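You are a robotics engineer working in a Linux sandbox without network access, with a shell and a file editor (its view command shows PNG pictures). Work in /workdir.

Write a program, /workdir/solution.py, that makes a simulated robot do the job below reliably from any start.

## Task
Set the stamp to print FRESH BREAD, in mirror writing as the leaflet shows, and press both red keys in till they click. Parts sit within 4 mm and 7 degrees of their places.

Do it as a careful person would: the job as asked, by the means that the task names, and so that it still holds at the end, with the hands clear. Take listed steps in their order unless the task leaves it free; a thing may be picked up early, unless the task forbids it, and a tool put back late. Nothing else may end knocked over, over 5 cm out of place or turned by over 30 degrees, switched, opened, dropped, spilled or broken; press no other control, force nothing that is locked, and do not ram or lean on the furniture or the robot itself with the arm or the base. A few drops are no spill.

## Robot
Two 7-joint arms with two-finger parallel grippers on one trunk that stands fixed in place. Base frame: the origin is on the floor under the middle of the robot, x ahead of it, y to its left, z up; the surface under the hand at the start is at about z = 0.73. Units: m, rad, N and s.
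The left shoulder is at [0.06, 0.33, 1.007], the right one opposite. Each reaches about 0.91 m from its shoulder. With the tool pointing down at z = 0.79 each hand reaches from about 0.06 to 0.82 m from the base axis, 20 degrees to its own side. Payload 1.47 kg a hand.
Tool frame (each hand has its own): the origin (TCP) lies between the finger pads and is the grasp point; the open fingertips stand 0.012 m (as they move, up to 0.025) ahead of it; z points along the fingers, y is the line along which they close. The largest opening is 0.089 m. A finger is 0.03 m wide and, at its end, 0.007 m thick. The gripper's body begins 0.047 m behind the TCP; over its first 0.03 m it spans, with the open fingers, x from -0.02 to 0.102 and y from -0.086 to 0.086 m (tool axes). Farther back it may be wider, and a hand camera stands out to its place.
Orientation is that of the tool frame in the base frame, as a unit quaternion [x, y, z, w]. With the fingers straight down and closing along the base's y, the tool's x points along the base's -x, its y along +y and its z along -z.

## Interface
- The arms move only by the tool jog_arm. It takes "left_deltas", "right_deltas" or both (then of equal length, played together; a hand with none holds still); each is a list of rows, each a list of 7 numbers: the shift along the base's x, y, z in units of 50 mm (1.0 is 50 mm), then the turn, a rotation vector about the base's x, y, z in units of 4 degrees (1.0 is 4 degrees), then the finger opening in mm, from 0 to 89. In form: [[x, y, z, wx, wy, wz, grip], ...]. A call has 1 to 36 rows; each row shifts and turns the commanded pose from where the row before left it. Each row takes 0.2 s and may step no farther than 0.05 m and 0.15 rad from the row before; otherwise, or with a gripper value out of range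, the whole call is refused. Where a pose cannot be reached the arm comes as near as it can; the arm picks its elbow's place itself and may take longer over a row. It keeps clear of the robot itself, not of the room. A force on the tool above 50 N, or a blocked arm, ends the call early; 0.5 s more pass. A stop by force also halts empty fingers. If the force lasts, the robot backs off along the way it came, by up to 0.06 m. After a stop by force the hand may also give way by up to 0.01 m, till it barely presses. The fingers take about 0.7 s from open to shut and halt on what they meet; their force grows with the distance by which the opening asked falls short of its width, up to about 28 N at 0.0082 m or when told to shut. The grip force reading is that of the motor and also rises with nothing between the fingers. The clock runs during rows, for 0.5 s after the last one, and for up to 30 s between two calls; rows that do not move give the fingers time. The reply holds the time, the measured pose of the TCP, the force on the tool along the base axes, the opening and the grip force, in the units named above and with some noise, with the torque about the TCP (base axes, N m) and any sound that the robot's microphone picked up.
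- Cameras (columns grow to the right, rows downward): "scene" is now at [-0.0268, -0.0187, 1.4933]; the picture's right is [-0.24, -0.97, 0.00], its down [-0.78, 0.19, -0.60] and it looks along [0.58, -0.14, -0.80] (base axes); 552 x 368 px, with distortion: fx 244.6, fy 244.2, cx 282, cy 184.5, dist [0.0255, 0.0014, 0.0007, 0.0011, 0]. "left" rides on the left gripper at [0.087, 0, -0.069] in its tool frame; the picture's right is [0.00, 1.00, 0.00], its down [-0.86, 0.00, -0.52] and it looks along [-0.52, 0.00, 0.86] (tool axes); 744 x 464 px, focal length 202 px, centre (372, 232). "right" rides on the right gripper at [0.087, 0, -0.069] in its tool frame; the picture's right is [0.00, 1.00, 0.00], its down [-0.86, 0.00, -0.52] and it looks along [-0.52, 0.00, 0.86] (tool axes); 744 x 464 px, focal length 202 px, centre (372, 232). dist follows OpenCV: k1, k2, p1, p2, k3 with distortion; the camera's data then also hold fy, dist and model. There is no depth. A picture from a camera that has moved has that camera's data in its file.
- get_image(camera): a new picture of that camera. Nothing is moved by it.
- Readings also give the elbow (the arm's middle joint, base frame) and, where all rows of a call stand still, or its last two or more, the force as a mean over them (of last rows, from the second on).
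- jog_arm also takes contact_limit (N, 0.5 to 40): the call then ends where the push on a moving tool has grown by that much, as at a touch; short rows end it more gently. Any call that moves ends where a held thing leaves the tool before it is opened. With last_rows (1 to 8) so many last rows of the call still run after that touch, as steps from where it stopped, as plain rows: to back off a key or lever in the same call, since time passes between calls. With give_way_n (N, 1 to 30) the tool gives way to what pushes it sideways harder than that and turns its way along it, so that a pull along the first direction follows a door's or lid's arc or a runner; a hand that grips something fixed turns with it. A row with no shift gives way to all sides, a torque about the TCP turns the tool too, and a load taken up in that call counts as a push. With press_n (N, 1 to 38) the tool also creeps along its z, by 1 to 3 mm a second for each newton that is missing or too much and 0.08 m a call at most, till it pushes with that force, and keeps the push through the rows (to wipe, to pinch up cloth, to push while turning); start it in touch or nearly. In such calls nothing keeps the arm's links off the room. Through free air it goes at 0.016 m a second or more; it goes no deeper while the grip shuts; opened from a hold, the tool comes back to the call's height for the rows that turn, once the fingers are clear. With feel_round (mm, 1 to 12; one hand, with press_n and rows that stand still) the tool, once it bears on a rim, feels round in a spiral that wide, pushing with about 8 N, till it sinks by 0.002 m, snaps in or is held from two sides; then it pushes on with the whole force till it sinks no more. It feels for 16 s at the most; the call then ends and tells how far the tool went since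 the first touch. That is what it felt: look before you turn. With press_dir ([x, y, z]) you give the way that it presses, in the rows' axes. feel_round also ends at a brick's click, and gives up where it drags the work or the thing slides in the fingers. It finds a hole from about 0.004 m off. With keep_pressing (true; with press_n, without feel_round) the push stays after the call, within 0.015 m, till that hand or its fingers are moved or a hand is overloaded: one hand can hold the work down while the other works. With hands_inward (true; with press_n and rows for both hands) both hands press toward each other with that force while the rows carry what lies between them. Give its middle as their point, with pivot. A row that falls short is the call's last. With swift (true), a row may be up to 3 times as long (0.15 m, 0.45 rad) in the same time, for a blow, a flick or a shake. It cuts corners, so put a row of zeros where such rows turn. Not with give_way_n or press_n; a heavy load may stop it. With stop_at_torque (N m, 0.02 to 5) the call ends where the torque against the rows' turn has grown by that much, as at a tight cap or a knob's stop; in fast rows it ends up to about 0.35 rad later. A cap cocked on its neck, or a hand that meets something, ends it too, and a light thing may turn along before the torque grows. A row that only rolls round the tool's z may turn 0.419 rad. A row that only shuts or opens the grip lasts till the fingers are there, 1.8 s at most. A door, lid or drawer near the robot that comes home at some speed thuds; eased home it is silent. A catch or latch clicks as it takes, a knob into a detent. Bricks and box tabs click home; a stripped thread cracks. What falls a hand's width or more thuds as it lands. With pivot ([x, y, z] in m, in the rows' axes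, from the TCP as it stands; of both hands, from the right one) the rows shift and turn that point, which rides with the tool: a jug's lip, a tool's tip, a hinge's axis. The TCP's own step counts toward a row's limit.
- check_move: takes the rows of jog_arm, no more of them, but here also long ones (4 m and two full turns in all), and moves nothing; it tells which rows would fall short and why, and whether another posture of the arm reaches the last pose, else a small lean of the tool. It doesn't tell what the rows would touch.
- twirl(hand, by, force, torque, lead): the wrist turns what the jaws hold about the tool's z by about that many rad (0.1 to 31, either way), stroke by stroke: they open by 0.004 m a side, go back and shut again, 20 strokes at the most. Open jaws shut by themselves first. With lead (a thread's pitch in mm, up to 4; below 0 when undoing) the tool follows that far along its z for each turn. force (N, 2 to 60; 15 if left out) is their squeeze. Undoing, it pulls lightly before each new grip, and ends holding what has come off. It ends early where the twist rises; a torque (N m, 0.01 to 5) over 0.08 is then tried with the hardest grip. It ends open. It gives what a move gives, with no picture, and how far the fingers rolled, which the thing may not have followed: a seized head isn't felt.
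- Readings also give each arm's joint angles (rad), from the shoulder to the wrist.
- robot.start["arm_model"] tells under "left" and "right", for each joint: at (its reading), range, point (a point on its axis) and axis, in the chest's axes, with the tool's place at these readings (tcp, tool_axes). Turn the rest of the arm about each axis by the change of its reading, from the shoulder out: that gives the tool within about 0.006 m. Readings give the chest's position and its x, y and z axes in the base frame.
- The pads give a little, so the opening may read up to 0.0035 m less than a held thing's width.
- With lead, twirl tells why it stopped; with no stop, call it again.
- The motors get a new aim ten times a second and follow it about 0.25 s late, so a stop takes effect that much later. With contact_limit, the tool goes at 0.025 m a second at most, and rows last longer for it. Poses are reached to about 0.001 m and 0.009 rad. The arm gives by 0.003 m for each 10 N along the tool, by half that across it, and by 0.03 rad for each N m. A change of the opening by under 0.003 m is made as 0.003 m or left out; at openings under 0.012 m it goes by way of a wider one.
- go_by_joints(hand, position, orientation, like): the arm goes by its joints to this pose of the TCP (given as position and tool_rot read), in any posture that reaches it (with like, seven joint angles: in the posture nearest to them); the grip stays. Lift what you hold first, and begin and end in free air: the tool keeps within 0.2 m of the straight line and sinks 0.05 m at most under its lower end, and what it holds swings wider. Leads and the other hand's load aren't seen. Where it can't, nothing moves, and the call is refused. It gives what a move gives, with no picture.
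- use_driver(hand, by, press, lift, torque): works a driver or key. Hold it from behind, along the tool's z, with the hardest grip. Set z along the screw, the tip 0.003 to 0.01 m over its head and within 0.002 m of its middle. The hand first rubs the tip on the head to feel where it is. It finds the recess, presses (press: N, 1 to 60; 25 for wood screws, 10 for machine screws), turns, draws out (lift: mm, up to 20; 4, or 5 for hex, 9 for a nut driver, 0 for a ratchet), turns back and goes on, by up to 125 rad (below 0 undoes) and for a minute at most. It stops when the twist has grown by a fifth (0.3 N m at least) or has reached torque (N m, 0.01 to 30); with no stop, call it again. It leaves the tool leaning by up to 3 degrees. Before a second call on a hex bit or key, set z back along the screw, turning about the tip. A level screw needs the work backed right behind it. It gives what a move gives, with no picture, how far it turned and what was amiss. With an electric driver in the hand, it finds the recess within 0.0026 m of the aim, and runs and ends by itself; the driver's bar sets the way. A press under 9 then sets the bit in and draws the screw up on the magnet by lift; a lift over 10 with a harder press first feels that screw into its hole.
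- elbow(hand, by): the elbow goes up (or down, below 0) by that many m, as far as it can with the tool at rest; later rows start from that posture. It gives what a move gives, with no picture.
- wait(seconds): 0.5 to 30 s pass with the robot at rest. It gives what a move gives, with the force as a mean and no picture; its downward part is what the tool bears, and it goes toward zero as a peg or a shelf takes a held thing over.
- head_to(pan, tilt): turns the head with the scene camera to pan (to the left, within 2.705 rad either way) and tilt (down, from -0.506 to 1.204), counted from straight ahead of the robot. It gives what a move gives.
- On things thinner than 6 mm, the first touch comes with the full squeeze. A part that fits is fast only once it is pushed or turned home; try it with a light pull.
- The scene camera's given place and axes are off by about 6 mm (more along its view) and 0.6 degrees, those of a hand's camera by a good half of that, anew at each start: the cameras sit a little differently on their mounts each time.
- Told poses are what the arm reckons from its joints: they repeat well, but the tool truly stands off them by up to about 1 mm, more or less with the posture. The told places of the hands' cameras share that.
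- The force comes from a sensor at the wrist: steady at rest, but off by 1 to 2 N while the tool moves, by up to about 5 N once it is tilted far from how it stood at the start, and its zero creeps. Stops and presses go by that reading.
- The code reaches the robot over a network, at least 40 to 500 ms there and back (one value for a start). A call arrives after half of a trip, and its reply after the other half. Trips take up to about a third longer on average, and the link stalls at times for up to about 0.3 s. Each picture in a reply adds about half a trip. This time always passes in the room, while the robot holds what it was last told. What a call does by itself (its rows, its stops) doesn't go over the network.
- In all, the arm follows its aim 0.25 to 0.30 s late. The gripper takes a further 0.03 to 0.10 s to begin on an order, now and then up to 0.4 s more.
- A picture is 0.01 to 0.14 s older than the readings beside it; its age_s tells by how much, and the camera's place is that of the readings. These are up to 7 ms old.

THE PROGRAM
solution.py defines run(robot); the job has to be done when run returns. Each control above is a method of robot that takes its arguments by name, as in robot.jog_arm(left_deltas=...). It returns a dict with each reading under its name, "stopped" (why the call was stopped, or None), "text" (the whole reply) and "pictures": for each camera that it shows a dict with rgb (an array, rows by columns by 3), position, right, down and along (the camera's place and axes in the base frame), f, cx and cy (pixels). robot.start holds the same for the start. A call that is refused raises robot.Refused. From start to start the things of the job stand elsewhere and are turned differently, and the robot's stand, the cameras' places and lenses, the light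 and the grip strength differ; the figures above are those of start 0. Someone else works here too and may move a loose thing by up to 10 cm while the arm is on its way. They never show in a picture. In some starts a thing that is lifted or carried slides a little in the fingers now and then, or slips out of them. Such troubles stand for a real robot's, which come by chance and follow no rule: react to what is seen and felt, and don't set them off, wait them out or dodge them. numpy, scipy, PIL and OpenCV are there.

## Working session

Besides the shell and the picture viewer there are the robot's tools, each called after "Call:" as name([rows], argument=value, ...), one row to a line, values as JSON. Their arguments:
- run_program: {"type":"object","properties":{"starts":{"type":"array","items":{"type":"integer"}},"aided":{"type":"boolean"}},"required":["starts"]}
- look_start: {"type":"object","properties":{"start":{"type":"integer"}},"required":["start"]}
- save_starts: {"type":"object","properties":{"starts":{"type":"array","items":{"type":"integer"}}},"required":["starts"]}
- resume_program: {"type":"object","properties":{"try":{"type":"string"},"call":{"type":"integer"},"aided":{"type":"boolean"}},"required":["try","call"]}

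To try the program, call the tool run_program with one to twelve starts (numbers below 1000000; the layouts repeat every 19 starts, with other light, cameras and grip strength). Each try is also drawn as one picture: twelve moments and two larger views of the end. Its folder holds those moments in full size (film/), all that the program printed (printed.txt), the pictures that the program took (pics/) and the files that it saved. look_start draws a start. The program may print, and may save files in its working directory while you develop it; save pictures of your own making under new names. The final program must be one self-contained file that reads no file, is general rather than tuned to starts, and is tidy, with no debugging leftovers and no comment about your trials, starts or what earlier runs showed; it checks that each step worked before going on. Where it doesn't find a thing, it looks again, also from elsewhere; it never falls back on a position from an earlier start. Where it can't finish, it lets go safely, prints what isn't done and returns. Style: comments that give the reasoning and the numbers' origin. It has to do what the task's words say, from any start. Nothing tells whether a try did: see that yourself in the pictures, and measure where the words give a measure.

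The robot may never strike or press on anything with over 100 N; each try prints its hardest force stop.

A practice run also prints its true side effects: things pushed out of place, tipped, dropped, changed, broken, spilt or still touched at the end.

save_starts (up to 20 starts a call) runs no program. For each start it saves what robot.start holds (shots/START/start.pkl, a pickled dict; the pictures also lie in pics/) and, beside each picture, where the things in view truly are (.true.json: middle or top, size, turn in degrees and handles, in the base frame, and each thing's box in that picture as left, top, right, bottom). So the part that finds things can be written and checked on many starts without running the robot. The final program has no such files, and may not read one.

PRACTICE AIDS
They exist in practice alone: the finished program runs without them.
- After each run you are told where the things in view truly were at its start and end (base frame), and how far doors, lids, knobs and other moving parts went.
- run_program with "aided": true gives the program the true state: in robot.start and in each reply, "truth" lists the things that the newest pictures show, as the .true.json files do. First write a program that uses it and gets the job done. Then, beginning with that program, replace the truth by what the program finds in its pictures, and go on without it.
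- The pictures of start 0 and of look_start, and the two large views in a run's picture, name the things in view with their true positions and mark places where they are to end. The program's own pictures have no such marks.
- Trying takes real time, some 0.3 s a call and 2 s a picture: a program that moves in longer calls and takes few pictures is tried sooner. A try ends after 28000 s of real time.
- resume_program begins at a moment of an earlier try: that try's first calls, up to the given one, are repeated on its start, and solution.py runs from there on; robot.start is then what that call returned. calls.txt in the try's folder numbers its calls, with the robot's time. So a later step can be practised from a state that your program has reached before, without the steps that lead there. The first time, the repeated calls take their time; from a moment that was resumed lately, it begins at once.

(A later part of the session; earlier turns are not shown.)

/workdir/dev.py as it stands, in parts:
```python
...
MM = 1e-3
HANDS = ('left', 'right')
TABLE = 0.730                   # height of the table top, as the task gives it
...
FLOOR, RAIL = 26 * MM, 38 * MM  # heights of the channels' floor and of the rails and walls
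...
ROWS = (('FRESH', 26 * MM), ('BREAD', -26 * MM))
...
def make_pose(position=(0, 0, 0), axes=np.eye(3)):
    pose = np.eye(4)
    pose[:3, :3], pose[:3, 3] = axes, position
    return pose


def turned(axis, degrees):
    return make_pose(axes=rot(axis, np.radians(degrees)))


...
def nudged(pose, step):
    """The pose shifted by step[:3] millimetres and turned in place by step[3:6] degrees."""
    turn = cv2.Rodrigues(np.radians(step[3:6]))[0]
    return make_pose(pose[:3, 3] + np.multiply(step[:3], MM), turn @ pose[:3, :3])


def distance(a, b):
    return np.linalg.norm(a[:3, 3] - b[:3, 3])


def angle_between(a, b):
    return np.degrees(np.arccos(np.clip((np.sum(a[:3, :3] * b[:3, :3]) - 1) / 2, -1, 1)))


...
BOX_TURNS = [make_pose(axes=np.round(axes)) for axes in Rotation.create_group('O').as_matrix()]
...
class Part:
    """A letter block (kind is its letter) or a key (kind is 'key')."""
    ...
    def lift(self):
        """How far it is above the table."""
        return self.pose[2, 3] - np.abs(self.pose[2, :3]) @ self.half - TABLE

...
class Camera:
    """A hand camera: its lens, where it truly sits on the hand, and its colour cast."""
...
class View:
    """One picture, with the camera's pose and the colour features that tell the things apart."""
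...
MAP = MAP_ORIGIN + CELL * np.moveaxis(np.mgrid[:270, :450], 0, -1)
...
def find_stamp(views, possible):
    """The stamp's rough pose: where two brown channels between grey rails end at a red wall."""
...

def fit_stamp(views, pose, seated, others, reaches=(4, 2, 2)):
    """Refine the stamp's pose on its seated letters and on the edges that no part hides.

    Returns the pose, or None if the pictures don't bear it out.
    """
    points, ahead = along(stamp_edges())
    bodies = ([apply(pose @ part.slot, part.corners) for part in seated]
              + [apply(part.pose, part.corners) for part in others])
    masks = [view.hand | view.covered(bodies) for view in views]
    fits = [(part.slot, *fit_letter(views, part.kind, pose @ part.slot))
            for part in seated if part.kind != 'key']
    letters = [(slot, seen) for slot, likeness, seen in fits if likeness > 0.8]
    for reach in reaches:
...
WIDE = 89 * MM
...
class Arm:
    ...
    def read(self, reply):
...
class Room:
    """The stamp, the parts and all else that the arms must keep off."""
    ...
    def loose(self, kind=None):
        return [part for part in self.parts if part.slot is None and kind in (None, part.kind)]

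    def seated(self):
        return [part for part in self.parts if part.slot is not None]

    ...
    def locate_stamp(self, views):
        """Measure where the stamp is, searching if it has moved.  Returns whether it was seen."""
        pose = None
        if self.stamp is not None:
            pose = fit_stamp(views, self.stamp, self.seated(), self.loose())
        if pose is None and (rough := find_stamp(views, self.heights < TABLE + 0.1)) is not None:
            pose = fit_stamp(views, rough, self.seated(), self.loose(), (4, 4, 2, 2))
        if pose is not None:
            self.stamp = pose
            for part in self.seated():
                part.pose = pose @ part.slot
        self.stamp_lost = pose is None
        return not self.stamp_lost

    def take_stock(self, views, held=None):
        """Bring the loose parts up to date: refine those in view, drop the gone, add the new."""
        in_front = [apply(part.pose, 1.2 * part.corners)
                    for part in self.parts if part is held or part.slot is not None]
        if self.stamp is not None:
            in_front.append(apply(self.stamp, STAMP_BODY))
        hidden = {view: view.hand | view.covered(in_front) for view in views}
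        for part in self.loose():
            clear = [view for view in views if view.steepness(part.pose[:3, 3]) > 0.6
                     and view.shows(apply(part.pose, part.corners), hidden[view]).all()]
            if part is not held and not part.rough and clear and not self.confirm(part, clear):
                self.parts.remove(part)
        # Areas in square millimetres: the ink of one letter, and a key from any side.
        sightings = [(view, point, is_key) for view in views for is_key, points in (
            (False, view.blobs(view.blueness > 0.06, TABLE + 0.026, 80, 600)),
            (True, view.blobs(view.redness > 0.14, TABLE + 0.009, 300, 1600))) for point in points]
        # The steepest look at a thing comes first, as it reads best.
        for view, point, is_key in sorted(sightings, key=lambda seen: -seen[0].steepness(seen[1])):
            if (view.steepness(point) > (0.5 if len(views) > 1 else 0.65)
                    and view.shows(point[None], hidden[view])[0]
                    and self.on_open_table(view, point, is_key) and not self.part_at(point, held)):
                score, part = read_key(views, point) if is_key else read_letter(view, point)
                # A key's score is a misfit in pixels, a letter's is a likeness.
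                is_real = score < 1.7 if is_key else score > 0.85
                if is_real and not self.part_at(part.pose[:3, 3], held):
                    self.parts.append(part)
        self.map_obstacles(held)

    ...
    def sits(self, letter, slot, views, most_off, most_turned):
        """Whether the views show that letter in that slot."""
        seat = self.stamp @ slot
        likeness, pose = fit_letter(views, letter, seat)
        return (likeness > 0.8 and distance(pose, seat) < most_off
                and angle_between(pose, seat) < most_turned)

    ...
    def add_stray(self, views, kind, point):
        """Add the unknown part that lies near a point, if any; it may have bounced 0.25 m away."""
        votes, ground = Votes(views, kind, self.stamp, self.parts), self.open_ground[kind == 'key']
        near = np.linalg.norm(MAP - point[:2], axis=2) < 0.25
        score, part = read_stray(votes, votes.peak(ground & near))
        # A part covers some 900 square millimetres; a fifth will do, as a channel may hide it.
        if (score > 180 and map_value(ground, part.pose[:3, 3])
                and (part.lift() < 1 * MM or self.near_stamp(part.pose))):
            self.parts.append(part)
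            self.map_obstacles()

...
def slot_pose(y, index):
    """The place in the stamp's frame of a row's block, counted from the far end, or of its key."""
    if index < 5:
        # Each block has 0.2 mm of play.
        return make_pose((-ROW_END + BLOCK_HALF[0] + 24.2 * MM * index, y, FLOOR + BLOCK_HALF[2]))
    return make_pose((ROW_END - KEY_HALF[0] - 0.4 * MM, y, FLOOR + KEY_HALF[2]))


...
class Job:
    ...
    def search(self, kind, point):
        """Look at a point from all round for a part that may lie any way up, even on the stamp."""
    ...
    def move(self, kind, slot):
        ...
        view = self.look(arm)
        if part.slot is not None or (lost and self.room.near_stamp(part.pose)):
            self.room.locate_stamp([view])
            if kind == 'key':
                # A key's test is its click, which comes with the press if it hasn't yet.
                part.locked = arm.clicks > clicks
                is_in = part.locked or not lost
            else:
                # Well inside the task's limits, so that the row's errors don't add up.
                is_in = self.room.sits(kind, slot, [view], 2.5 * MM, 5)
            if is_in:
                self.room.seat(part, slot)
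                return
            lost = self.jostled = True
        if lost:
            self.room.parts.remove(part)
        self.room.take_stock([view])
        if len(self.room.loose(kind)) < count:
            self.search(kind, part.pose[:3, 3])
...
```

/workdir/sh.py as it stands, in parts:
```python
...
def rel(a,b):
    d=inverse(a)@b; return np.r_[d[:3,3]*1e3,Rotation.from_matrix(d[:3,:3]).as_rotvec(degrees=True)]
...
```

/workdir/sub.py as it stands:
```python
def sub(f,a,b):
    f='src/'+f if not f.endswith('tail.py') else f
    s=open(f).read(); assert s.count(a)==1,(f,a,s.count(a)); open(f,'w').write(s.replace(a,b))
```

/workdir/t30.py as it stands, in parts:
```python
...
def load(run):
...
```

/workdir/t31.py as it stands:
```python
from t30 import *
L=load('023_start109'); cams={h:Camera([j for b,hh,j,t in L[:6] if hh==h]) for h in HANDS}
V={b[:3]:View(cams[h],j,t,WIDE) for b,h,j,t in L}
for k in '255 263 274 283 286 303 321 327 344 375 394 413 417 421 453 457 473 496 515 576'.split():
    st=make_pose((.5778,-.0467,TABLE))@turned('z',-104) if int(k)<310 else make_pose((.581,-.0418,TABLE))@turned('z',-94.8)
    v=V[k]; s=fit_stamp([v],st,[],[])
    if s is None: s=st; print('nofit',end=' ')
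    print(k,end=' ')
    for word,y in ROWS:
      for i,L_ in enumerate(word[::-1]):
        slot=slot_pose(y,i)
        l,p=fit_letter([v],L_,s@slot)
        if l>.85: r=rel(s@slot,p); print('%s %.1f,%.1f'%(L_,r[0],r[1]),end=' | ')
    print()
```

View /workdir/v/pv.png

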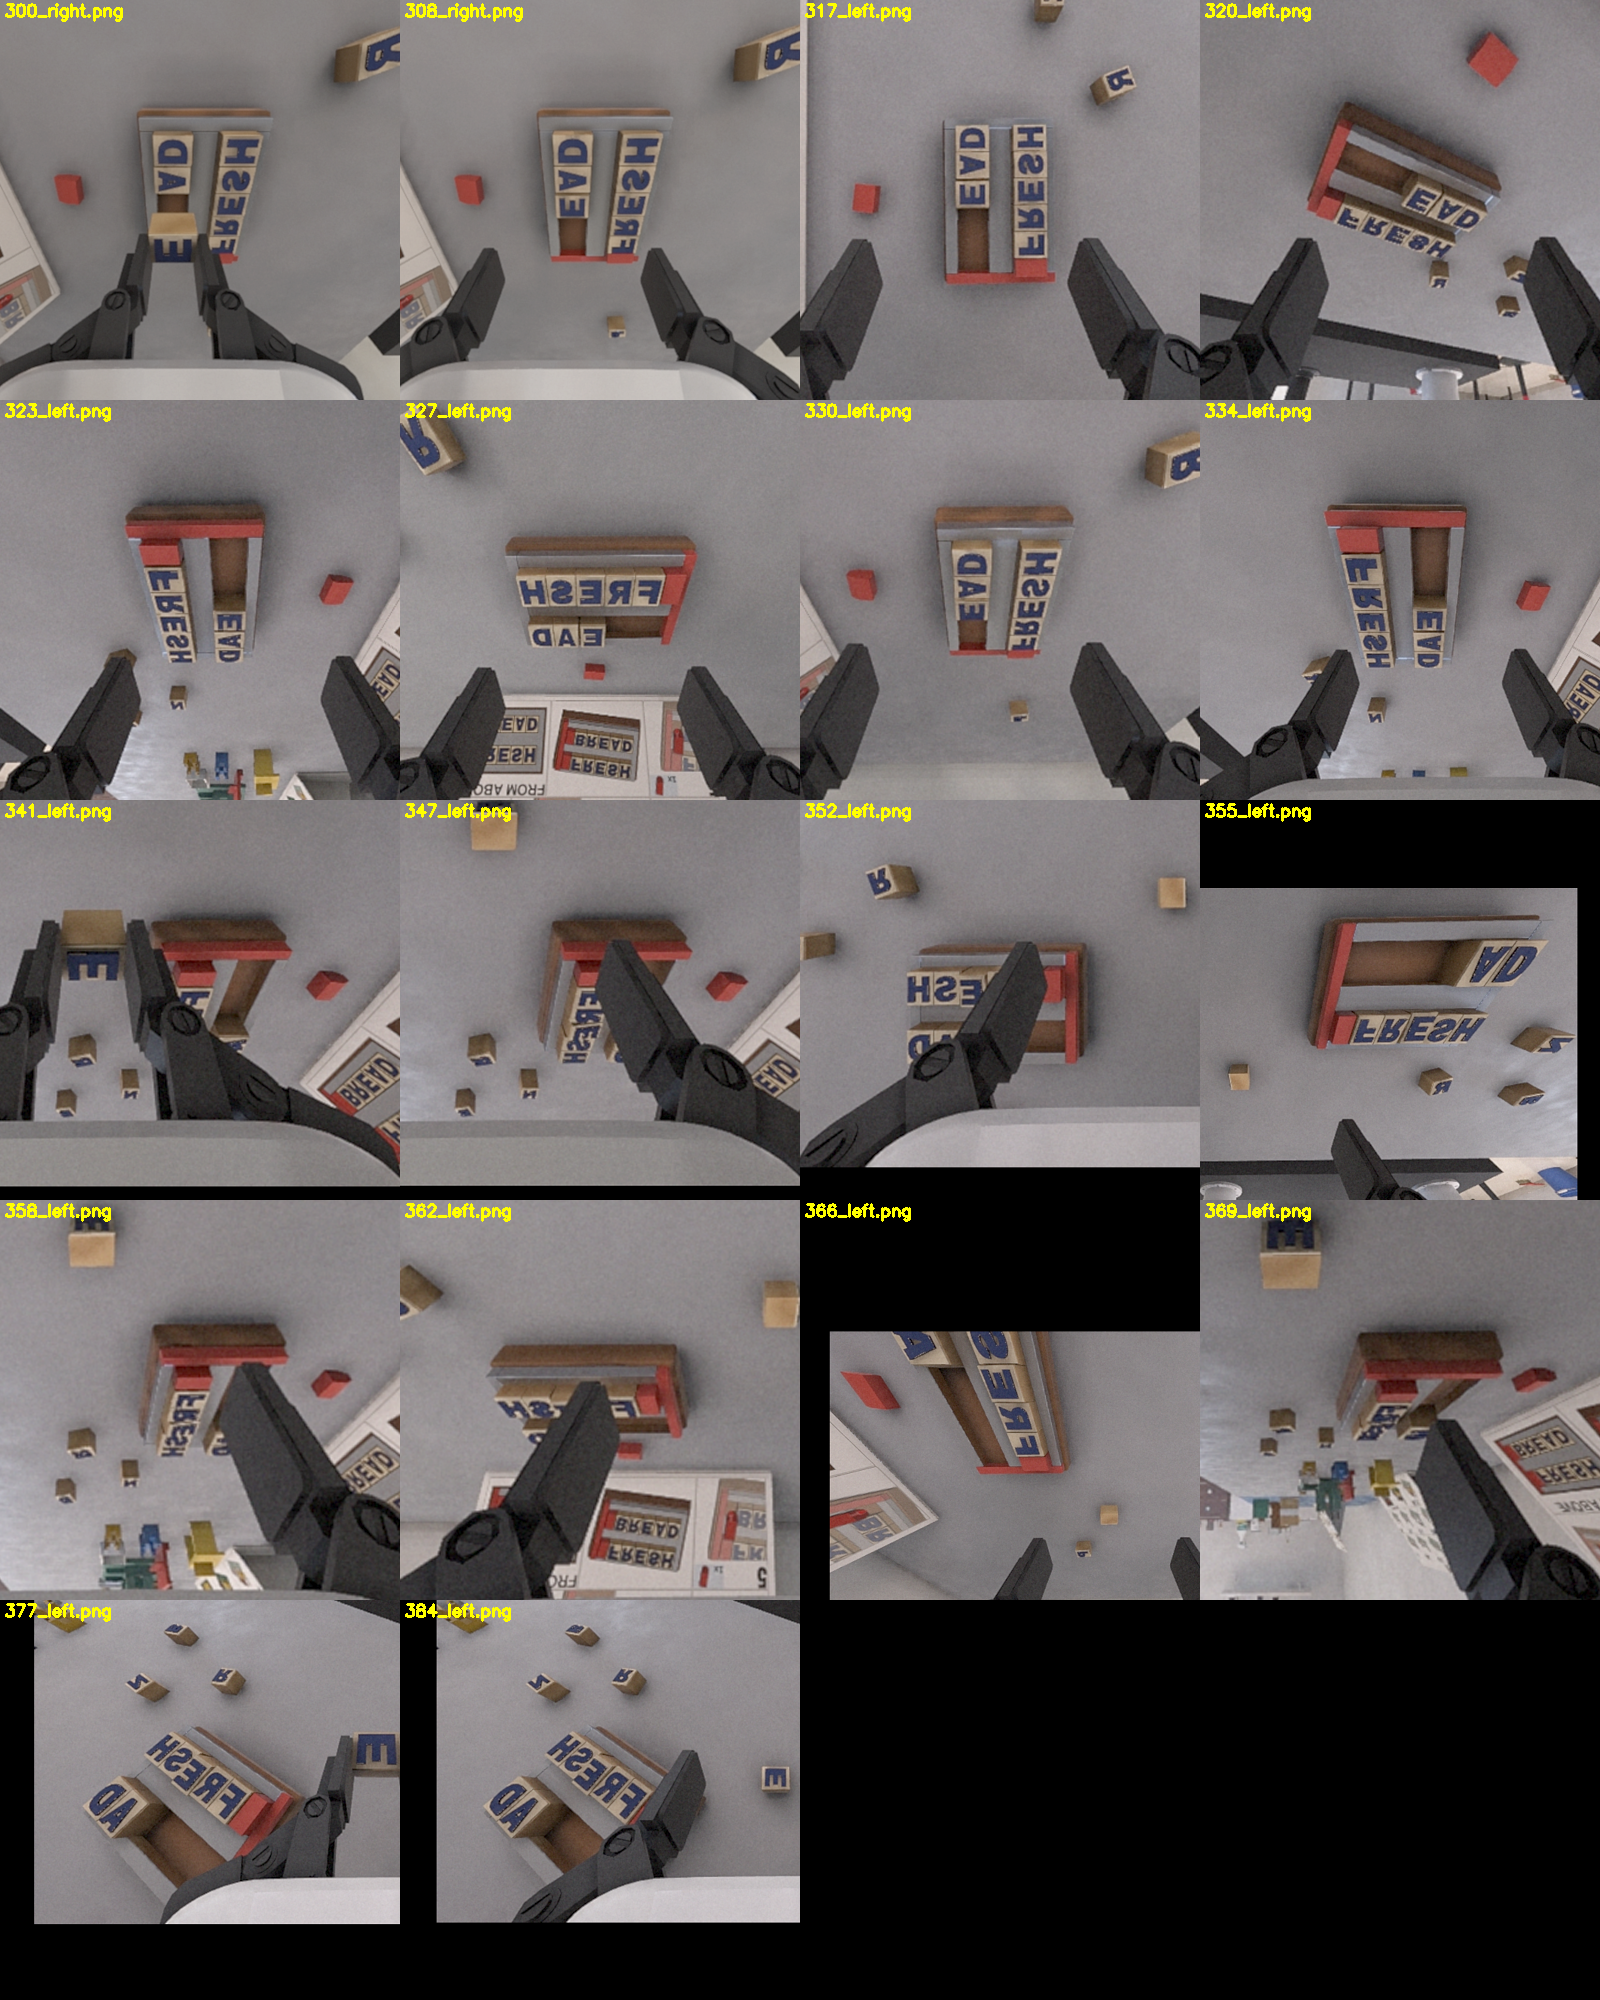

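```bash
cd /workdir && cat debug_tail.py | head -120; grep -h -i "sits\|SEAT" runs/020_*/log.txt | head -30
```

```text
# ======== development only ========
import pickle, time, traceback
_LOG = open('log.txt', 'w'); _SHOTS = []; _STATE = {'truth': None, 'n': 0, 't': 0}
np.set_printoptions(precision=1, suppress=True, linewidth=200)
def _log(*a): print('[%d %.0f]' % (_STATE['n'], _STATE['t']), *a, file=_LOG, flush=True)
def _yaw(p): return np.degrees(np.arctan2(p[1, 0], p[0, 0]))
def _p(p): return '(%.0f %.0f %.0f|%.0f l%.0f)' % (*p[:3, 3] * 1e3, _yaw(p), -np.degrees(np.arcsin(np.clip(p[2, 0], -1, 1))))
def _rel(a, b):
    d = inverse(a) @ b
    return np.r_[d[:3, 3] * 1e3, Rotation.from_matrix(d[:3, :3]).as_rotvec(degrees=True)]
class _Robot:
    def __init__(s, r): s.r = r; s.start = r.start; s.Refused = r.Refused
    def __getattr__(s, name):
        def call(**k):
            try: r = getattr(s.r, name)(**k)
            except s.r.Refused as e:
                _log('REFUSED', name, str(e)[:150]); raise
            _STATE['n'] += 1; _STATE['t'] = r.get('time', _STATE['t'])
            if r.get('truth'): _STATE['truth'] = r['truth']
            extra = [l for l in r['text'].split('\n') if l and not l.startswith(('left', 'right', 'chest', 'head', 'time'))]
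            if name != 'get_image' and (r['stopped'] or extra): _log('  ', name, 'touch' if 'as much as was asked' in str(r['stopped']) else r['stopped'], [e[:140] for e in extra if e != r['stopped']][:3] if not r['stopped'] else [e for e in extra if 'heard' in e])
            return r
        return call
def _wrap(cls, name, before=None, after=None):
    raw = cls.__dict__[name]; static = isinstance(raw, staticmethod); f = raw.__func__ if static else raw
    def g(*a, **k):
        c = before(*a, **k) if before else None
        r = f(*a, **k)
        if after: after(c, r, *a, **k)
        return r
    setattr(cls, name, staticmethod(g) if static else g)
def _inv(room): return ''.join(sorted(p.kind[0] + '?' * int(p.doubtful) for p in room.loose()))
def _err(part):
    if not _STATE['truth']: return ''
    T = [t for t in _STATE['truth'] if ('key' if part.kind == 'key' else 'letter %s ' % part.kind.lower()) in t['name']]
    if not T: return 'notruth'
    t = min(T, key=lambda t: np.linalg.norm(np.array(t['centre']) - part.pose[:3, 3]))
    return 'true-est %s yaw %.0f tilt %s' % (-(part.pose[:3, 3] - t['centre']) @ part.pose[:3, :3] * 1e3, (_yaw(part.pose) - t['yaw'] + 180) % 360 - 180, t.get('tilt'))
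def _shot(c, r, arm):
    _SHOTS.append(dict(n=_STATE['n'], hand=arm.hand, pose=arm.pose, opening=arm.opening, truth=_STATE['truth'], held=arm.held and (arm.held.kind, arm.grasp),
                       pic={k: v for k, v in r[0].items() if k != 'rgb'}, png=cv2.imencode('.png', r[0]['rgb'])[1]))
_wrap(Arm, 'snapshot', after=_shot)
_wrap(Job, 'survey', after=lambda c, r, j, *a: _log('survey', _inv(j.room), j.room.stamp is not None and _p(j.room.stamp), [a.camera.trusted for a in j.arms]))
_wrap(Room, 'take_stock', before=lambda room, *a: list(room.parts), after=lambda c, r, room, *a: c and c != room.parts and _log('  STOCK gone', [p.kind + _p(p.pose) for p in c if p not in room.parts], 'new', [p.kind + _p(p.pose) for p in room.parts if p not in c]))
_wrap(Room, 'locate_stamp', before=lambda room, v: room.stamp, after=lambda c, r, room, v: c is not None and _log('  stamp', r, _rel(c, room.stamp)[[0, 1, 5]]))
_wrap(Job, 'pick_up', before=lambda j, part, arm, grasp: _log('pick', part.kind, arm.hand, _p(part.pose), _p(part.pose @ grasp)), after=lambda c, r, j, part, arm, *a: _log('  picked' if r else '  NOT PICKED', '%.1f' % (arm.opening * 1e3)))
_wrap(Job, 'look', after=lambda c, r, arm: arm.held and _log('  grasp UNSEEN', _err(arm.held), _p(arm.pose)))
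_wrap(Room, 'sits', after=lambda c, r, room, kind, slot, v, off, *a: (not r or off < .003) and _log('  sits' if r else '  NOT SITTING', kind, off, _err(Part(kind, room.stamp @ slot))))
_wrap(Room, 'add_stray', before=lambda room, *a: list(room.parts), after=lambda c, r, room, v, kind, pt: _log('  STRAY', len(v), _STATE.get('score'), [(p.kind, _p(p.pose), 'up', p.pose[2, :3].round(), 'slot' * (p.slot is not None), apply(inverse(room.stamp), p.pose[:3, 3]) * 1e3, _err(p)) for p in room.parts if p not in c] or _near(Part(kind, make_pose(pt)))))
_rs = read_stray
def read_stray(*a):
    r = _rs(*a); _STATE['score'] = round(r[0]); return r
_wrap(Job, 'lower', after=lambda c, r, arm, pose, *a, **k: _log('  lower %.1f' % (r * 1e3), (arm.pose[:2, 3] - pose[:2, 3]) * 1e3, 'F', arm.force))
_wrap(Job, 'insert', after=lambda c, r, *a: _log('  inserted' if r else '  NOT INSERTED'))
_wrap(Job, 'press', after=lambda c, r, j, k: _log('pressed' if k.locked else 'NOT CLICKED'))
_wrap(Job, 'settle_doubt', before=lambda j, k: k.pose, after=lambda c, r, j, k: _log('doubt', k.doubtful, '%.0f' % angle_between(c, k.pose)))
_rd = Arm.read
def _read(arm, reply):
    try: _rd(arm, reply)
    except Dropped:
        _log('  DROPPED', arm.held.kind, _p(arm.held.pose), 'in stamp frame', apply(inverse(_STATE['job'].room.stamp), arm.held.pose[:3, 3]) * 1e3); raise
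Arm.read = _read
_wrap(Arm, 'set_grip', after=lambda c, r, arm, g, **k: k and _log('  closed %.1f' % (arm.opening * 1e3), arm.force, _p(arm.pose)))
_wrap(Job, 'run', before=lambda j: _STATE.update(job=j))
def _near(part):
    T = [t for t in _STATE['truth'] or [] if ('key' if part.kind == 'key' else 'letter %s ' % part.kind.lower()) in t['name']]
    return T and {k: v for k, v in min(T, key=lambda t: np.linalg.norm(np.array(t['centre'])[:2] - part.pose[:2, 3])).items() if k in ('centre', 'yaw', 'tilt', 'foot_top_z')}
_wrap(Arm, 'swing_to', after=lambda c, r, arm, q: r or _log('  SWING FAILED', q, arm.joints))
def _verdict(c, r, j):
    T = _STATE['truth'] or []; st = next((t for t in T if 'stamp' in t['name']), None)
    if not st: return
    S = make_pose((*st['centre'][:2], TABLE)) @ turned('z', st['yaw']); out = []
    for w, k, slot in j.steps:
        C = [t for t in T if ('lock key' if k == 'key' else 'letter %s ' % k.lower()) in t['name']]
        t = min(C, key=lambda t: np.linalg.norm(t['centre'] - (S @ slot)[:3, 3]), default=None)
        if t is None: out.append(k + ' unseen'); continue
        e = np.linalg.norm(t['centre'] - (S @ slot)[:3, 3]) * 1e3; m = 180 if k == 'key' else 360
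        a = abs((t['yaw'] - st['yaw'] + m / 2) % m - m / 2)
        if e > 2.5 or a > 3 or t.get('tilt', 0) > 3: out.append('%s %.1f %.0f %s' % (k, e, a, t.get('tilt')))
    _log('VERDICT', out or 'good', 'clicks', sum(a.clicks for a in j.arms))
_wrap(Job, 'inspect', after=_verdict)
_run = run
def run(robot):
    t0 = time.time()
    try: _run(_Robot(robot))
    except Exception: _log(traceback.format_exc()); print('CRASH', traceback.format_exc()[-400:])
    finally:
        _log('end cpu %.0f real %.0f' % (time.process_time(), time.time() - t0)); pickle.dump(_SHOTS, open('shots.pkl', 'wb'))
        j = _STATE['job']; pickle.dump(dict(room={k: v for k, v in vars(j.room).items() if k not in ('parts', 'skins')}, parts=[vars(p) for p in j.room.parts], steps=len(j.open_steps())), open('state.pkl', 'wb'))
[52 96]   sits H 0.0025 true-est [0.7 0.4 0.5] yaw -1 tilt 0
[70 128]   sits S 0.0025 true-est [ 0.3 -0.   0.5] yaw -0 tilt 0
[89 163]   sits E 0.0025 true-est [-0.  -0.1  0.5] yaw -0 tilt 0
[108 195]   sits R 0.0025 true-est [ 0.2 -0.4  0.5] yaw 0 tilt 0
[147 270]   sits F 0.0025 true-est [-0.8  0.3  0.5] yaw 0 tilt 0
[226 415]   sits D 0.0025 true-est [ 0.5 -0.3  0.5] yaw 1 tilt 0
[244 447]   sits A 0.0025 true-est [ 1.2 -0.3  0.5] yaw -0 tilt 0
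[262 476]   sits E 0.0025 true-est [ 0.8 -0.7  0.5] yaw -0 tilt 0
[280 509]   sits R 0.0025 true-est [0.5 0.2 0.5] yaw -0 tilt 0
[300 542]   sits B 0.0025 true-est [ 0.7 -0.5  0.5] yaw -0 tilt 0
[54 81]   sits H 0.0025 true-est [-0.7 -0.5  0.5] yaw -1 tilt 0
[72 106]   sits S 0.0025 true-est [0.1 0.4 0.5] yaw -1 tilt 0
[90 131]   sits E 0.0025 true-est [ 0.4 -0.5  0.5] yaw 1 tilt 0
[108 155]   sits R 0.0025 true-est [-0.3 -0.6  0.5] yaw -0 tilt 0
[148 226]   sits F 0.0025 true-est [ 0.2 -0.2  0.5] yaw -0 tilt 0
[215 328]   sits D 0.0025 true-est [ 1.1 -0.4  0.5] yaw 0 tilt 0
[234 358]   sits A 0.0025 true-est [1.3 0.2 0.5] yaw 0 tilt 0
[255 389]   sits E 0.0025 true-est [ 0.6 -0.5  0.5] yaw -0 tilt 0
[302 461]   sits R 0.0025 true-est [ 1.1 -0.1  0.5] yaw 0 tilt 0
[320 487]   sits B 0.0025 true-est [-0.  -0.7  0.5] yaw -0 tilt 0
[55 89]   sits H 0.0025 true-est [-0.5  0.4  0.5] yaw -0 tilt 0
[74 118]   sits S 0.0025 true-est [0.4 0.4 0.5] yaw 1 tilt 0
[92 145]   sits E 0.0025 true-est [-0.9  1.2  0.5] yaw 1 tilt 0
[110 173]   sits R 0.0025 true-est [0.2 0.4 0.5] yaw -0 tilt 0
[129 203]   sits F 0.0025 true-est [1.3 0.4 0.5] yaw 1 tilt 0
[236 370]   sits D 0.0025 true-est [ 0.8 -0.1  0.5] yaw -0 tilt 0
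[256 396]   sits A 0.0025 true-est [1.3 0.1 0.5] yaw 1 tilt 0
[278 428]   sits E 0.0025 true-est [-1.2 -0.3  0.5] yaw -1 tilt 0
[298 463]   sits R 0.0025 true-est [-1.4  0.9  0.5] yaw -1 tilt 0
[316 487]   sits B 0.0025 true-est [-1.1  0.9  0.5] yaw -1 tilt 0
```

```bash
cd /workdir && cat > t33.py <<'E'
"""true offsets right after each insertion, from the logs"""
import re,glob,numpy as np
rows=[]
for f in sorted(glob.glob('runs/02[0-2]_*/log.txt')+glob.glob('runs/01[5-9]_*/log.txt')):
    for l in open(f):
        m=re.search(r'(sits|NOT SITTING) (\w) 0.0025 true-est \[([^\]]*)\]',l)
        if m:
            v=[float(a) for a in m[3].split()]; rows.append((f[5:17],m[1],m[2],*v))
ok=np.array([r[3:] for r in rows if r[1]=='sits']); print(len(ok),ok.mean(0),ok.std(0),np.percentile(ok[:,0],[1,10,50,90,99]))
for r in rows:
    if r[1]!='sits': print(r)
E
python3 t33.py; sed -n 30,75p runs/020_start40/log.txt
```

```text
169 [ 0.11360947 -0.17218935  0.5       ] [0.82590706 0.58054907 0.        ] [-1.4 -0.8  0.   1.3  2. ]
('018_start20/', 'NOT SITTING', 'H', 15.9, -54.1, 5.5)
('018_start20/', 'NOT SITTING', 'S', 27.6, -51.9, 4.5)
('018_start20/', 'NOT SITTING', 'E', 65.4, 177.5, -24.5)
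('018_start20/', 'NOT SITTING', 'R', 27.5, -51.8, 5.5)
('018_start20/', 'NOT SITTING', 'F', 124.5, 60.2, -24.5)
('018_start20/', 'NOT SITTING', 'D', 48.6, 3.3, 4.5)
('018_start20/', 'NOT SITTING', 'A', 79.1, -2.3, 6.5)
('018_start20/', 'NOT SITTING', 'E', 46.9, -1.9, -1.5)
('018_start20/', 'NOT SITTING', 'R', 14.0, -0.0, 0.5)
('018_start20/', 'NOT SITTING', 'B', 15.9, 0.1, 6.5)
('018_start22/', 'NOT SITTING', 'H', 8.0, 3.4, 4.5)
('018_start22/', 'NOT SITTING', 'E', 22.8, -1.2, 6.5)
('018_start22/', 'NOT SITTING', 'R', 119.4, -144.6, -25.5)
('018_start22/', 'NOT SITTING', 'F', 187.2, 148.2, -27.5)
('018_start24/', 'NOT SITTING', 'H', 4.2, 49.0, -25.5)
('018_start37/', 'NOT SITTING', 'H', 25.8, -2.1, 3.5)
('018_start37/', 'NOT SITTING', 'S', -127.5, -21.1, -24.5)
('021_start45/', 'NOT SITTING', 'H', 9.0, 173.7, -23.5)
('021_start45/', 'NOT SITTING', 'S', 24.5, 2.4, 0.5)
('021_start45/', 'NOT SITTING', 'E', -7.1, 79.9, -27.5)
('021_start45/', 'NOT SITTING', 'R', -117.5, 59.4, -25.5)
('021_start45/', 'NOT SITTING', 'F', 41.6, 180.1, -25.5)
('021_start45/', 'NOT SITTING', 'D', -57.1, -14.6, -25.5)
('021_start45/', 'NOT SITTING', 'A', 42.0, -156.1, -25.5)
('021_start45/', 'NOT SITTING', 'E', -0.3, 52.5, 0.5)
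('021_start45/', 'NOT SITTING', 'R', -0.9, 51.8, 0.5)
('021_start45/', 'NOT SITTING', 'B', 12.4, -0.2, 0.5)
('021_start46/', 'NOT SITTING', 'S', 37.5, -0.4, 0.5)
('021_start46/', 'NOT SITTING', 'E', 52.5, -31.0, 10.5)
('021_start46/', 'NOT SITTING', 'R', 3.2, -1.3, 5.5)
('021_start46/', 'NOT SITTING', 'F', 123.9, -51.5, -25.5)
('021_start46/', 'NOT SITTING', 'D', 40.1, -1.1, 0.5)
('021_start46/', 'NOT SITTING', 'A', 5.1, 0.8, 6.5)
('021_start46/', 'NOT SITTING', 'E', 21.5, 3.5, 5.5)
('021_start46/', 'NOT SITTING', 'E', 24.0, 3.1, 4.5)
('021_start46/', 'NOT SITTING', 'R', 32.5, -0.5, -1.5)
('021_start46/', 'NOT SITTING', 'B', 30.6, -223.0, -27.5)
('021_start47/', 'NOT SITTING', 'H', 3.9, -0.3, 5.5)
('021_start47/', 'NOT SITTING', 'S', 47.9, 4.6, 5.5)
('021_start47/', 'NOT SITTING', 'E', 28.2, -141.9, -24.5)
('021_start47/', 'NOT SITTING', 'R', 16.3, -0.9, -1.5)
('021_start47/', 'NOT SITTING', 'F', 5.3, -2.0, 5.5)
('021_start47/', 'NOT SITTING', 'D', -101.4, -37.4, -27.5)
('021_start47/', 'NOT SITTING', 'A', 40.9, 3.2, 0.5)
('021_start47/', 'NOT SITTING', 'E', 21.6, 2.9, 3.5)
('021_start47/', 'NOT SITTING', 'E', 20.9, 1.1, 3.5)
('021_start47/', 'NOT SITTING', 'E', 19.1, -1.2, 1.5)
('021_start47/', 'NOT SITTING', 'R', 15.1, -1.0, 5.5)
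('021_start47/', 'NOT SITTING', 'B', 5.4, 3.2, 5.5)
('021_start48/', 'NOT SITTING', 'H', 5.4, 1.1, 6.5)
('021_start48/', 'NOT SITTING', 'S', 32.8, 3.3, 6.5)
('021_start48/', 'NOT SITTING', 'E', -174.1, -23.0, -25.5)
('021_start48/', 'NOT SITTING', 'R', 17.6, -2.8, 5.5)
('021_start48/', 'NOT SITTING', 'F', 14.5, 0.6, 5.5)
('021_start48/', 'NOT SITTING', 'D', 13.4, -0.6, 0.5)
('021_start48/', 'NOT SITTING', 'A', -126.0, 95.6, -25.5)
('021_start48/', 'NOT SITTING', 'E', 18.3, -4.7, 5.5)
('021_start48/', 'NOT SITTING', 'R', 34.3, -1.5, 4.5)
('022_start49/', 'NOT SITTING', 'H', 3.5, 0.8, 0.5)
('022_start49/', 'NOT SITTING', 'S', -0.7, 56.3, -25.5)
('022_start49/', 'NOT SITTING', 'E', 0.0, 51.2, -25.5)
('022_start49/', 'NOT SITTING', 'R', 58.1, 113.1, -27.5)
('022_start49/', 'NOT SITTING', 'F', -10.5, 55.8, -25.5)
('022_start50/', 'NOT SITTING', 'H', 10.3, 50.0, -25.5)
('022_start50/', 'NOT SITTING', 'S', 5.5, 49.9, -25.5)
('022_start50/', 'NOT SITTING', 'E', 6.3, 51.6, -25.5)
('022_start50/', 'NOT SITTING', 'E', 2.6, 0.4, 0.5)
('022_start50/', 'NOT SITTING', 'R', 38.6, 68.1, -27.5)
('022_start50/', 'NOT SITTING', 'R', 38.4, 68.4, -27.5)
('022_start50/', 'NOT SITTING', 'D', 35.6, -96.5, -27.5)
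('022_start50/', 'NOT SITTING', 'A', 14.6, -49.8, -25.5)
('022_start50/', 'NOT SITTING', 'R', -0.8, 51.6, 0.5)
('022_start50/', 'NOT SITTING', 'B', 11.2, -82.5, -27.5)
[95 139]   lower -1.3 [-0.2 -0. ] F [0.  0.  0.5]
[97 142]   picked 30.0
[100 145]   grasp UNSEEN true-est [-1.3  0.2 -1. ] yaw -0 tilt 0 (682 -147 855|21 l-0)
[100 145]   stamp True [ 0.1 -0.1 -0. ]
[102 150]   lower 1.3 [0.8 0.2] F [-1.4  0.5  2.5]
[104 151]   inserted
[108 155]   stamp True [-0.2 -0.1  0.1]
[108 155]   sits R 0.0025 true-est [-0.3 -0.6  0.5] yaw -0 tilt 0
[114 165] pick F left (737 13 743|54 l-0) (734 15 760|144 l10)
[116 171]   lower 0.1 [-0.1 -0.2] F [-0.4 -0.1  0.4]
[118 174]   picked 23.9
[122 183]   grasp UNSEEN true-est [-0.2  1.6  0.8] yaw 0 tilt 0 (556 20 855|-180 l10)
[124 189]    jog_arm touch []
[124 189]   lower 0.0 [0.7 0.3] F [-0.2  0.4  0.1]
[133 203] pick F right (559 21 743|90 l-0) (559 27 769|-90 l0)
[135 210]   lower 0.8 [0.1 1.3] F [-0.2  0.2  0.1]
[137 212]   picked 30.0
[140 217]   grasp UNSEEN true-est [-2.  -0.2  1.3] yaw -0 tilt 0 (659 -157 855|21 l0)
[140 217]   stamp True [-0.1  0.  -0.1]
[142 221]   lower 0.1 [ 0.3 -0. ] F [0.1 0.6 0.2]
[144 222]   inserted
[148 226]   stamp True [-0.8  0.1  0.2]
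[148 226]   sits F 0.0025 true-est [ 0.2 -0.2  0.5] yaw -0 tilt 0
[153 232] pick key right (556 -124 738|-5 l-90) (536 -122 758|-5 l-60)
[155 238]   lower 0.6 [-0.7  0.8] F [0.1 0.5 1. ]
[157 240]   picked 28.8
[163 249]   grasp UNSEEN true-est [-0.1 -0.4 -1.4] yaw -0 tilt 0 (500 -118 856|90 l30)
[165 256]    jog_arm touch []
[165 256]   lower 1.5 [-0.8 -0.1] F [ 0.  -0.1  1. ]
[172 265] pick key right (499 -139 742|90 l-0) (499 -130 769|-90 l0)
[174 270]   lower 0.7 [-0.2 -0.2] F [0.1 0.1 0.3]
[176 272]   picked 28.8
[179 277]   grasp UNSEEN true-est [-0.2 -0.3  0.2] yaw -0 tilt 1 (638 -166 856|21 l-0)
[179 277]   stamp True [-0.3  0.2 -0.1]
[181 281]   lower 0.7 [ 0.3 -0.1] F [-0.2  0.5  2.4]
[181 281]   inserted
[185 284]   stamp True [-0.3  0.3  0.1]
[188 288]   stamp True [ 0.4 -0.9  0. ]
[191 294]    jog_arm touch []
[191 294]   lower 0.3 [0.5 0.1] F [0.2 0.7 1.6]
[194 298]    jog_arm None ['heard: snap']
[196 300] pressed
[200 307] pick D right (486 88 743|148 l-0) (477 93 771|-32 l-10)
[202 312]   lower 0.1 [0.2 0.1] F [0.1 0.5 0.9]
[204 315]   picked 30.0
[207 318]   grasp UNSEEN true-est [0.2 0.1 0.7] yaw -0 tilt 0 (728 -76 855|21 l-10)
```

```bash
cd /workdir && cat > t34.py <<'E'
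import re,glob,numpy as np
for f in sorted(glob.glob('runs/02[0-2]_*/log.txt')+glob.glob('runs/01[89]_*/log.txt')):
    L=open(f).read().split('\n')
    for i,l in enumerate(L):
        if 'STRAY' in l and 'array' in l:
            m=re.search(r"\('(\w+)', '\(([^)]*)\)', 'up', array\(\[([^\]]*)\]\), '\w*', array\(\[([^\]]*)\]\), '([^']*)'",l)
            if not m: continue
            p=np.array([float(a) for a in m[4].split(',')])
            if abs(p[0])>95 or abs(p[1])>70: continue
            nxt=[]
            for k in L[i+1:i+30]:
                if 'STRAY' in k: break
                s=re.search(r'stamp True \[([^\]]*)\]',k)
                if s: nxt.append(np.array([float(a) for a in s[1].split()]))
                if len(nxt)==2: break
            print(f[5:17],l.split()[0],m[1],p,'up',m[3].replace(' ',''),m[5],'-> stamp',np.sum(nxt,0).round(1) if nxt else '')
E
python3 t34.py
```

```text
018_start20/ [81 H [-42.8 -27.9  41.6] up -1.,0.,0. true-est [-3.4  0.8  1.6] yaw -48 tilt 90 -> stamp [-0.2  0.4  0.1]
018_start20/ [171 S [ -3.8 -25.7  44. ] up -1.,0.,0. true-est [ 0.  -0.2  1.6] yaw -87 tilt 90 -> stamp [-0.2  0.4  0.1]
018_start20/ [353 R [ 43.1 -25.9  39.8] up 0.,0.,1. true-est [0.2 0.2 5.2] yaw -9 tilt 29 -> stamp [-0.1 -0.2  0. ]
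018_start20/ [623 D [ -8.8 -22.4  44. ] up -1.,0.,0. true-est [ 0.  -0.4  0.6] yaw 104 tilt 90 -> stamp [-0.3  0.1  0. ]
018_start20/ [728 A [ 44.6 -26.9  42.6] up -1.,0.,0. true-est [-3.4 -1.7  2.1] yaw 120 tilt 51 -> stamp [ 0.1  0.  -0.1]
018_start20/ [822 E [ 39.6 -25.2  37.8] up -1.,0.,0. true-est [-0.2 -0.2  1.7] yaw 33 tilt 90 -> stamp [-0.1  0.2  0.2]
018_start20/ [912 R [ 30.7 -26.5  40.5] up 0.,0.,1. true-est [ 1.1 -0.5 -0.5] yaw 169 tilt 0 -> stamp [  2.3   3.8 -10.3]
018_start20/ [975 B [ 52.5 -27.9  44.9] up 0.,0.,-1. true-est [ 2.5  1.  -1.1] yaw -152 tilt 143 -> stamp [-0.7  0.1 -0.3]
018_start22/ [55 H [-49.7  29.4  43.6] up -1.,0.,0. true-est [-0.4 -0.7  1. ] yaw 176 tilt 90 -> stamp [0.3 0.1 0.1]
018_start22/ [161 E [15.4 26.8 43.2] up 0.,0.,1. true-est [1.1 1.8 2.8] yaw 179 tilt 46 -> stamp [ 0.7 -0.1 -0.3]
018_start37/ [75 H [-31.   23.4  44.4] up 0.,0.,-1. true-est [-0.3 -1.1  1.4] yaw 156 tilt 157 -> stamp [-0.4 -0.5  0.2]
021_start45/ [239 S [-7.2 28.3 39.7] up -1.,0.,0. true-est [-0.3  1.2  0.6] yaw -177 tilt 180 -> stamp [0.4 0.  0.1]
021_start45/ [1306 R [-51.7  -1.6  54.7] up 0.,0.,-1. true-est [ 3.7 -0.1 -8.3] yaw 46 tilt 60 -> stamp [0.4 0.2 0. ]
021_start45/ [1448 B [ 51.8 -25.2  38.7] up 0.,0.,1. true-est [-0.6  0.7  1.3] yaw -174 tilt 0 -> stamp [ 1.  -2.2  3.2]
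021_start45/ [1562 key [ 60.  -23.5  43.8] up 0.,0.,1. true-est [-0.2  0.5 -1.8] yaw 2 tilt 21 -> stamp [ 0.1 -0.2  0.4]
021_start46/ [84 S [ 5.2 26.6 41.2] up 0.,0.,-1. true-est [-0.4 -0.8  1.2] yaw 3 tilt 180 -> stamp [0.7 1.4 1. ]
021_start46/ [238 E [43.5 -2.5 48.3] up -1.,0.,0. true-est [-1.7  1.2  1.4] yaw -61 tilt 90 -> stamp [0.5 0.1 0. ]
021_start46/ [349 R [19.1 25.5 40.7] up 0.,0.,1. true-est [-0.  -0.8  4.3] yaw 14 tilt 32 -> stamp [0.3 0.3 0. ]
021_start46/ [614 D [-17.  -26.   37.3] up 0.,0.,1. true-est [-0.  -0.9  2.7] yaw 2 tilt 0 -> stamp [0.2 0.4 0.8]
021_start46/ [689 A [-25.4 -22.5  44.9] up -1.,0.,0. true-est [-1.1  0.5  3.4] yaw -69 tilt 78 -> stamp [-0.7  0.8  0. ]
021_start46/ [804 E [  8.8 -21.1  41.9] up -1.,0.,0. true-est [-3.1 -1.8  2.1] yaw 135 tilt 90 -> stamp [ 0.  -0.1  0. ]
021_start46/ [831 E [ 14.1 -22.7  43. ] up -1.,0.,0. true-est [-1.  -0.2  1.6] yaw 146 tilt 90 -> stamp [-0.1  0.4  0. ]
021_start46/ [939 R [ 47.4 -25.   39.5] up -1.,0.,0. true-est [1.5 1.1 1.4] yaw 145 tilt 90 -> stamp [0.  0.6 0. ]
021_start46/ [1163 key [ 60.  -24.   42.3] up 0.,0.,1. true-est [ 2.3 -0.8  0.7] yaw -7 tilt 26 -> stamp [0.2 0.6 0. ]
021_start47/ [71 H [-52.4  25.1  40.4] up 0.,0.,1. true-est [-0.1 -1.2  4.6] yaw -4 tilt 27 -> stamp [ 0.2  1.4 -0.8]
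021_start47/ [142 S [16.2 31.3 44.3] up -1.,0.,0. true-est [-0.7 -0.3 -1.3] yaw 0 tilt 108 -> stamp [0.1 0.  0. ]
021_start47/ [398 R [29.1 25.5 39.1] up 0.,0.,-1. true-est [-2.9 -0.3  1.1] yaw -173 tilt 90 -> stamp [0.2 0.2 0. ]
021_start47/ [541 F [44.3 24.3 43.5] up 0.,0.,1. true-est [ 0.6 -0.5  1.5] yaw 12 tilt 32 -> stamp [ 0.2 -0.3  0.2]
021_start47/ [701 key [59.4 24.3 44.7] up 0.,0.,1. true-est [ 1.5 -0.1 -1.7] yaw -1 tilt 25 -> stamp [0.2 1.  0.3]
021_start47/ [910 A [  7.7 -23.1  41.9] up -1.,0.,0. true-est [ 1.9 -0.8 -1.1] yaw -1 tilt 180 -> stamp [ 0.  -0.2  0. ]
021_start47/ [1052 E [  9.8 -24.2  44.7] up 0.,-1.,0. true-est [2.9 1.7 2.9] yaw 63 tilt 50 -> stamp [ 0.1  0.3 -0.2]
021_start47/ [1079 E [ 11.6 -25.1  46.8] up -1.,0.,0. true-est [ 3.8 -1.1 -0.1] yaw 1 tilt 55 -> stamp [ 0.2 -0.7 -0.1]
021_start47/ [1107 E [ 10.  -28.8  42.2] up -1.,0.,0. true-est [ 1.2 -0.5  1.3] yaw -1 tilt 72 -> stamp [-0.2 -0.3  0.1]
021_start47/ [1218 R [ 30.  -26.2  42.6] up 0.,0.,1. true-est [ 1.7 -0.2  2.4] yaw -0 tilt 31 -> stamp [0.2 0.2 0.4]
021_start47/ [1295 B [ 44.4 -24.5  44.6] up 0.,0.,1. true-est [ 1.4 -0.2  0.4] yaw -4 tilt 34 -> stamp [0.3 0.1 0. ]
021_start48/ [64 H [-54.   27.7  41.4] up 0.,0.,-1. true-est [-2.1  1.7 -4.6] yaw 83 tilt 43 -> stamp [0.2 0.3 0. ]
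021_start48/ [135 S [ 2.5 29.6 44.5] up 0.,0.,-1. true-est [-1.6 -1.6 -1.5] yaw 124 tilt 99 -> stamp [-0.1  0.3  0. ]
021_start48/ [388 R [31.7 25.5 43.1] up -1.,0.,0. true-est [-1.9 -1.   2.6] yaw 16 tilt 85 -> stamp [-0.1  0.1  0.1]
021_start48/ [496 F [53.  26.5 39.6] up 0.,0.,1. true-est [0.9 1.1 5.4] yaw 33 tilt 32 -> stamp [ 0.3 -1.5 -0.6]
021_start48/ [674 D [-44.3 -25.4  37.9] up 0.,0.,1. true-est [-1.1  1.3  2.1] yaw -177 tilt 0 -> stamp [ 0.1 -0.7  0.6]
021_start48/ [895 E [ 10.1 -33.9  40.6] up -1.,0.,0. true-est [-4.4 -0.2  3.6] yaw 87 tilt 39 -> stamp [-0.3 -0.6  0. ]
021_start48/ [1005 R [ 49.  -27.9  42.7] up -1.,0.,0. true-est [-1.3  0.   1. ] yaw 165 tilt 90 -> stamp [-0.1  0.  -0.1]
022_start49/ [73 H [-54.5  26.3  38.4] up 0.,0.,1. true-est [0.9 0.4 1.6] yaw 178 tilt 0 -> stamp [-1.  -0.9 -0.6]
022_start50/ [225 E [-5.3 26.  35.7] up 0.,0.,1. true-est [-0.4  0.1  4.3] yaw -5 tilt 0 -> stamp [ 1.3 -0.6 -1.6]
```

```bash
cd /workdir && cp -r src src_023 && cp solution.py solution_023.py && python3 - <<'E'
from sub import sub
sub('f_job.py',"""                # Well inside the task's limits, so that the row's errors don't add up.
                is_in = self.room.sits(kind, slot, [view], 2.5 * MM, 5)
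""","""                # The next block, or the key's taper, closes a gap of up to 4 mm behind it.
                gap = 0 if lost else 1 * MM
                is_in = self.room.sits(kind, slot @ make_pose((gap, 0, 0)), [view], 3 * MM, 5)
""")
sub('d_room.py',"""        # A part covers some 900 square millimetres; a fifth will do, as a channel may hide it.
""","""        if abs(part.lift() - FLOOR) < 4 * MM:
            # Down in a channel it lies square, and a grip askew would turn the whole stamp.
            part.pose[:3, :3] = min((self.stamp @ turn for turn in BOX_TURNS),
                                    key=lambda pose: angle_between(pose, part.pose))[:3, :3]
        # A part covers some 900 square millimetres; a fifth will do, as a channel may hide it.
""")
sub('d_room.py',"""        pose = None
        if self.stamp is not None:
            pose = fit_stamp(views, self.stamp, self.seated(), self.loose())
        if pose is None and (rough := find_stamp(views, self.heights < TABLE + 0.1)) is not None:
            pose = fit_stamp(views, rough, self.seated(), self.loose(), (4, 4, 2, 2))
""","""        pose = None if self.stamp is None else self.track_stamp(views, self.stamp, (4, 2, 2))
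        if pose is None and (rough := find_stamp(views, self.heights < TABLE + 0.1)) is not None:
            pose = self.track_stamp(views, rough, (4, 4, 2, 2))
""")
sub('d_room.py',"""    def take_stock(self, views, held=None):
""","""    def track_stamp(self, views, guess, reaches):
        \"\"\"One fit follows the stamp only a few millimetres, so it is repeated till it settles.\"\"\"
        for _ in range(5):
            pose = fit_stamp(views, guess, self.seated(), self.loose(), reaches)
            if pose is None or (distance(pose, guess) < 2 * MM and angle_between(pose, guess) < 1):
                return pose
            guess = pose

    def take_stock(self, views, held=None):
""")
sub('b_vision.py',"def fit_stamp(views, pose, seated, others, reaches=(4, 2, 2)):","def fit_stamp(views, pose, seated, others, reaches):")
sub('b_vision.py',"""    Returns the pose, or None if the pictures don't bear it out.
""","""    Each round seeks the edges within one of the reaches, in pixels.  Returns the pose, or None if
    the pictures don't bear it out.
""")
E
python3 build.py dev.py; awk 'length>100' dev.py
sed -i 's/fit_stamp(\[v\],st,\[\],\[\])/fit_stamp([v],st,[],[],(4,2,2))/' t31.py
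cat > t35.py <<'E'
"""track the stamp from stale poses"""
from t30 import *
rng=np.random.default_rng(0)
def seat(n1,n2):
    out=[]
    for (w,y),n in zip(ROWS,(n1,n2)):
        for i,k in enumerate([*w[::-1],'key'][:n]):
            p=Part(k); p.slot=slot_pose(y,i); out.append(p)
    return out
for run,true,cases in (('023_start109',make_pose((.581,-.0418,TABLE))@turned('z',-94.8),(('321',6,1),('344',6,1),('375',6,1),('413',6,3),('515',6,5))),
                       ('023_start106',make_pose((.5995,-.0184,TABLE))@turned('z',-71),(('069',0,0),('079',1,0),('096',1,0),('106',2,0),('132',3,0),('182',5,0)))):
  L=load(run); cams={h:Camera([j for b,hh,j,t in L[:6] if hh==h]) for h in HANDS}
  for k,n1,n2 in cases:
    v=[View(cams[h],j,t,WIDE) for b,h,j,t in L if b[:3]==k][0]; res=[]
    for i in range(24):
        r=Room(); r.parts=seat(n1,n2); r.heights=np.where(MAP[...,0]<.75,TABLE,2); sc=(3,8,20)[i%3]
        r.stamp=nudged(true,[*rng.normal(0,sc,2),0,0,0,rng.normal(0,sc)])
        for p in r.parts: p.pose=r.stamp@p.slot
        ok=r.locate_stamp([v]); e=rel(true,r.stamp)
        res.append('lost' if not ok else 'ok' if np.hypot(*e[:2])<2.8 and abs(e[5])<1.2 else str(e[[0,1,5]]))
    print(run,k,{x:res.count(x) for x in set(res)},flush=True)
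E
time python3 t35.py
```

```text
023_start109 321 {'[ 6.6 14.5 13.2]': 1, 'ok': 23}
023_start109 344 {'[-22.6   0.7  -0.1]': 1, 'ok': 23}
023_start109 375 {'ok': 24}
023_start109 413 {'ok': 24}
023_start109 515 {'[-18.    6.6  15. ]': 1, 'ok': 23}
023_start106 069 {'[-6.4  0.8  0. ]': 2, 'ok': 22}
023_start106 079 {'[10.7  0.3 -0. ]': 1, '[21.1  0.2 -0. ]': 1, 'ok': 22}
023_start106 096 {'ok': 24}
023_start106 106 {'ok': 22, '[-8.1 -0.4 -0.2]': 2}
023_start106 132 {'[-8.8  0.4  0.1]': 1, 'ok': 22, '[-13.3   0.4   0.1]': 1}
023_start106 182 {'[7.  4.1 8.5]': 1, 'ok': 22, '[ 3.8  0.6 11.6]': 1}
real	2m31.197s
user	2m31.013s
sys	0m0.206s
```

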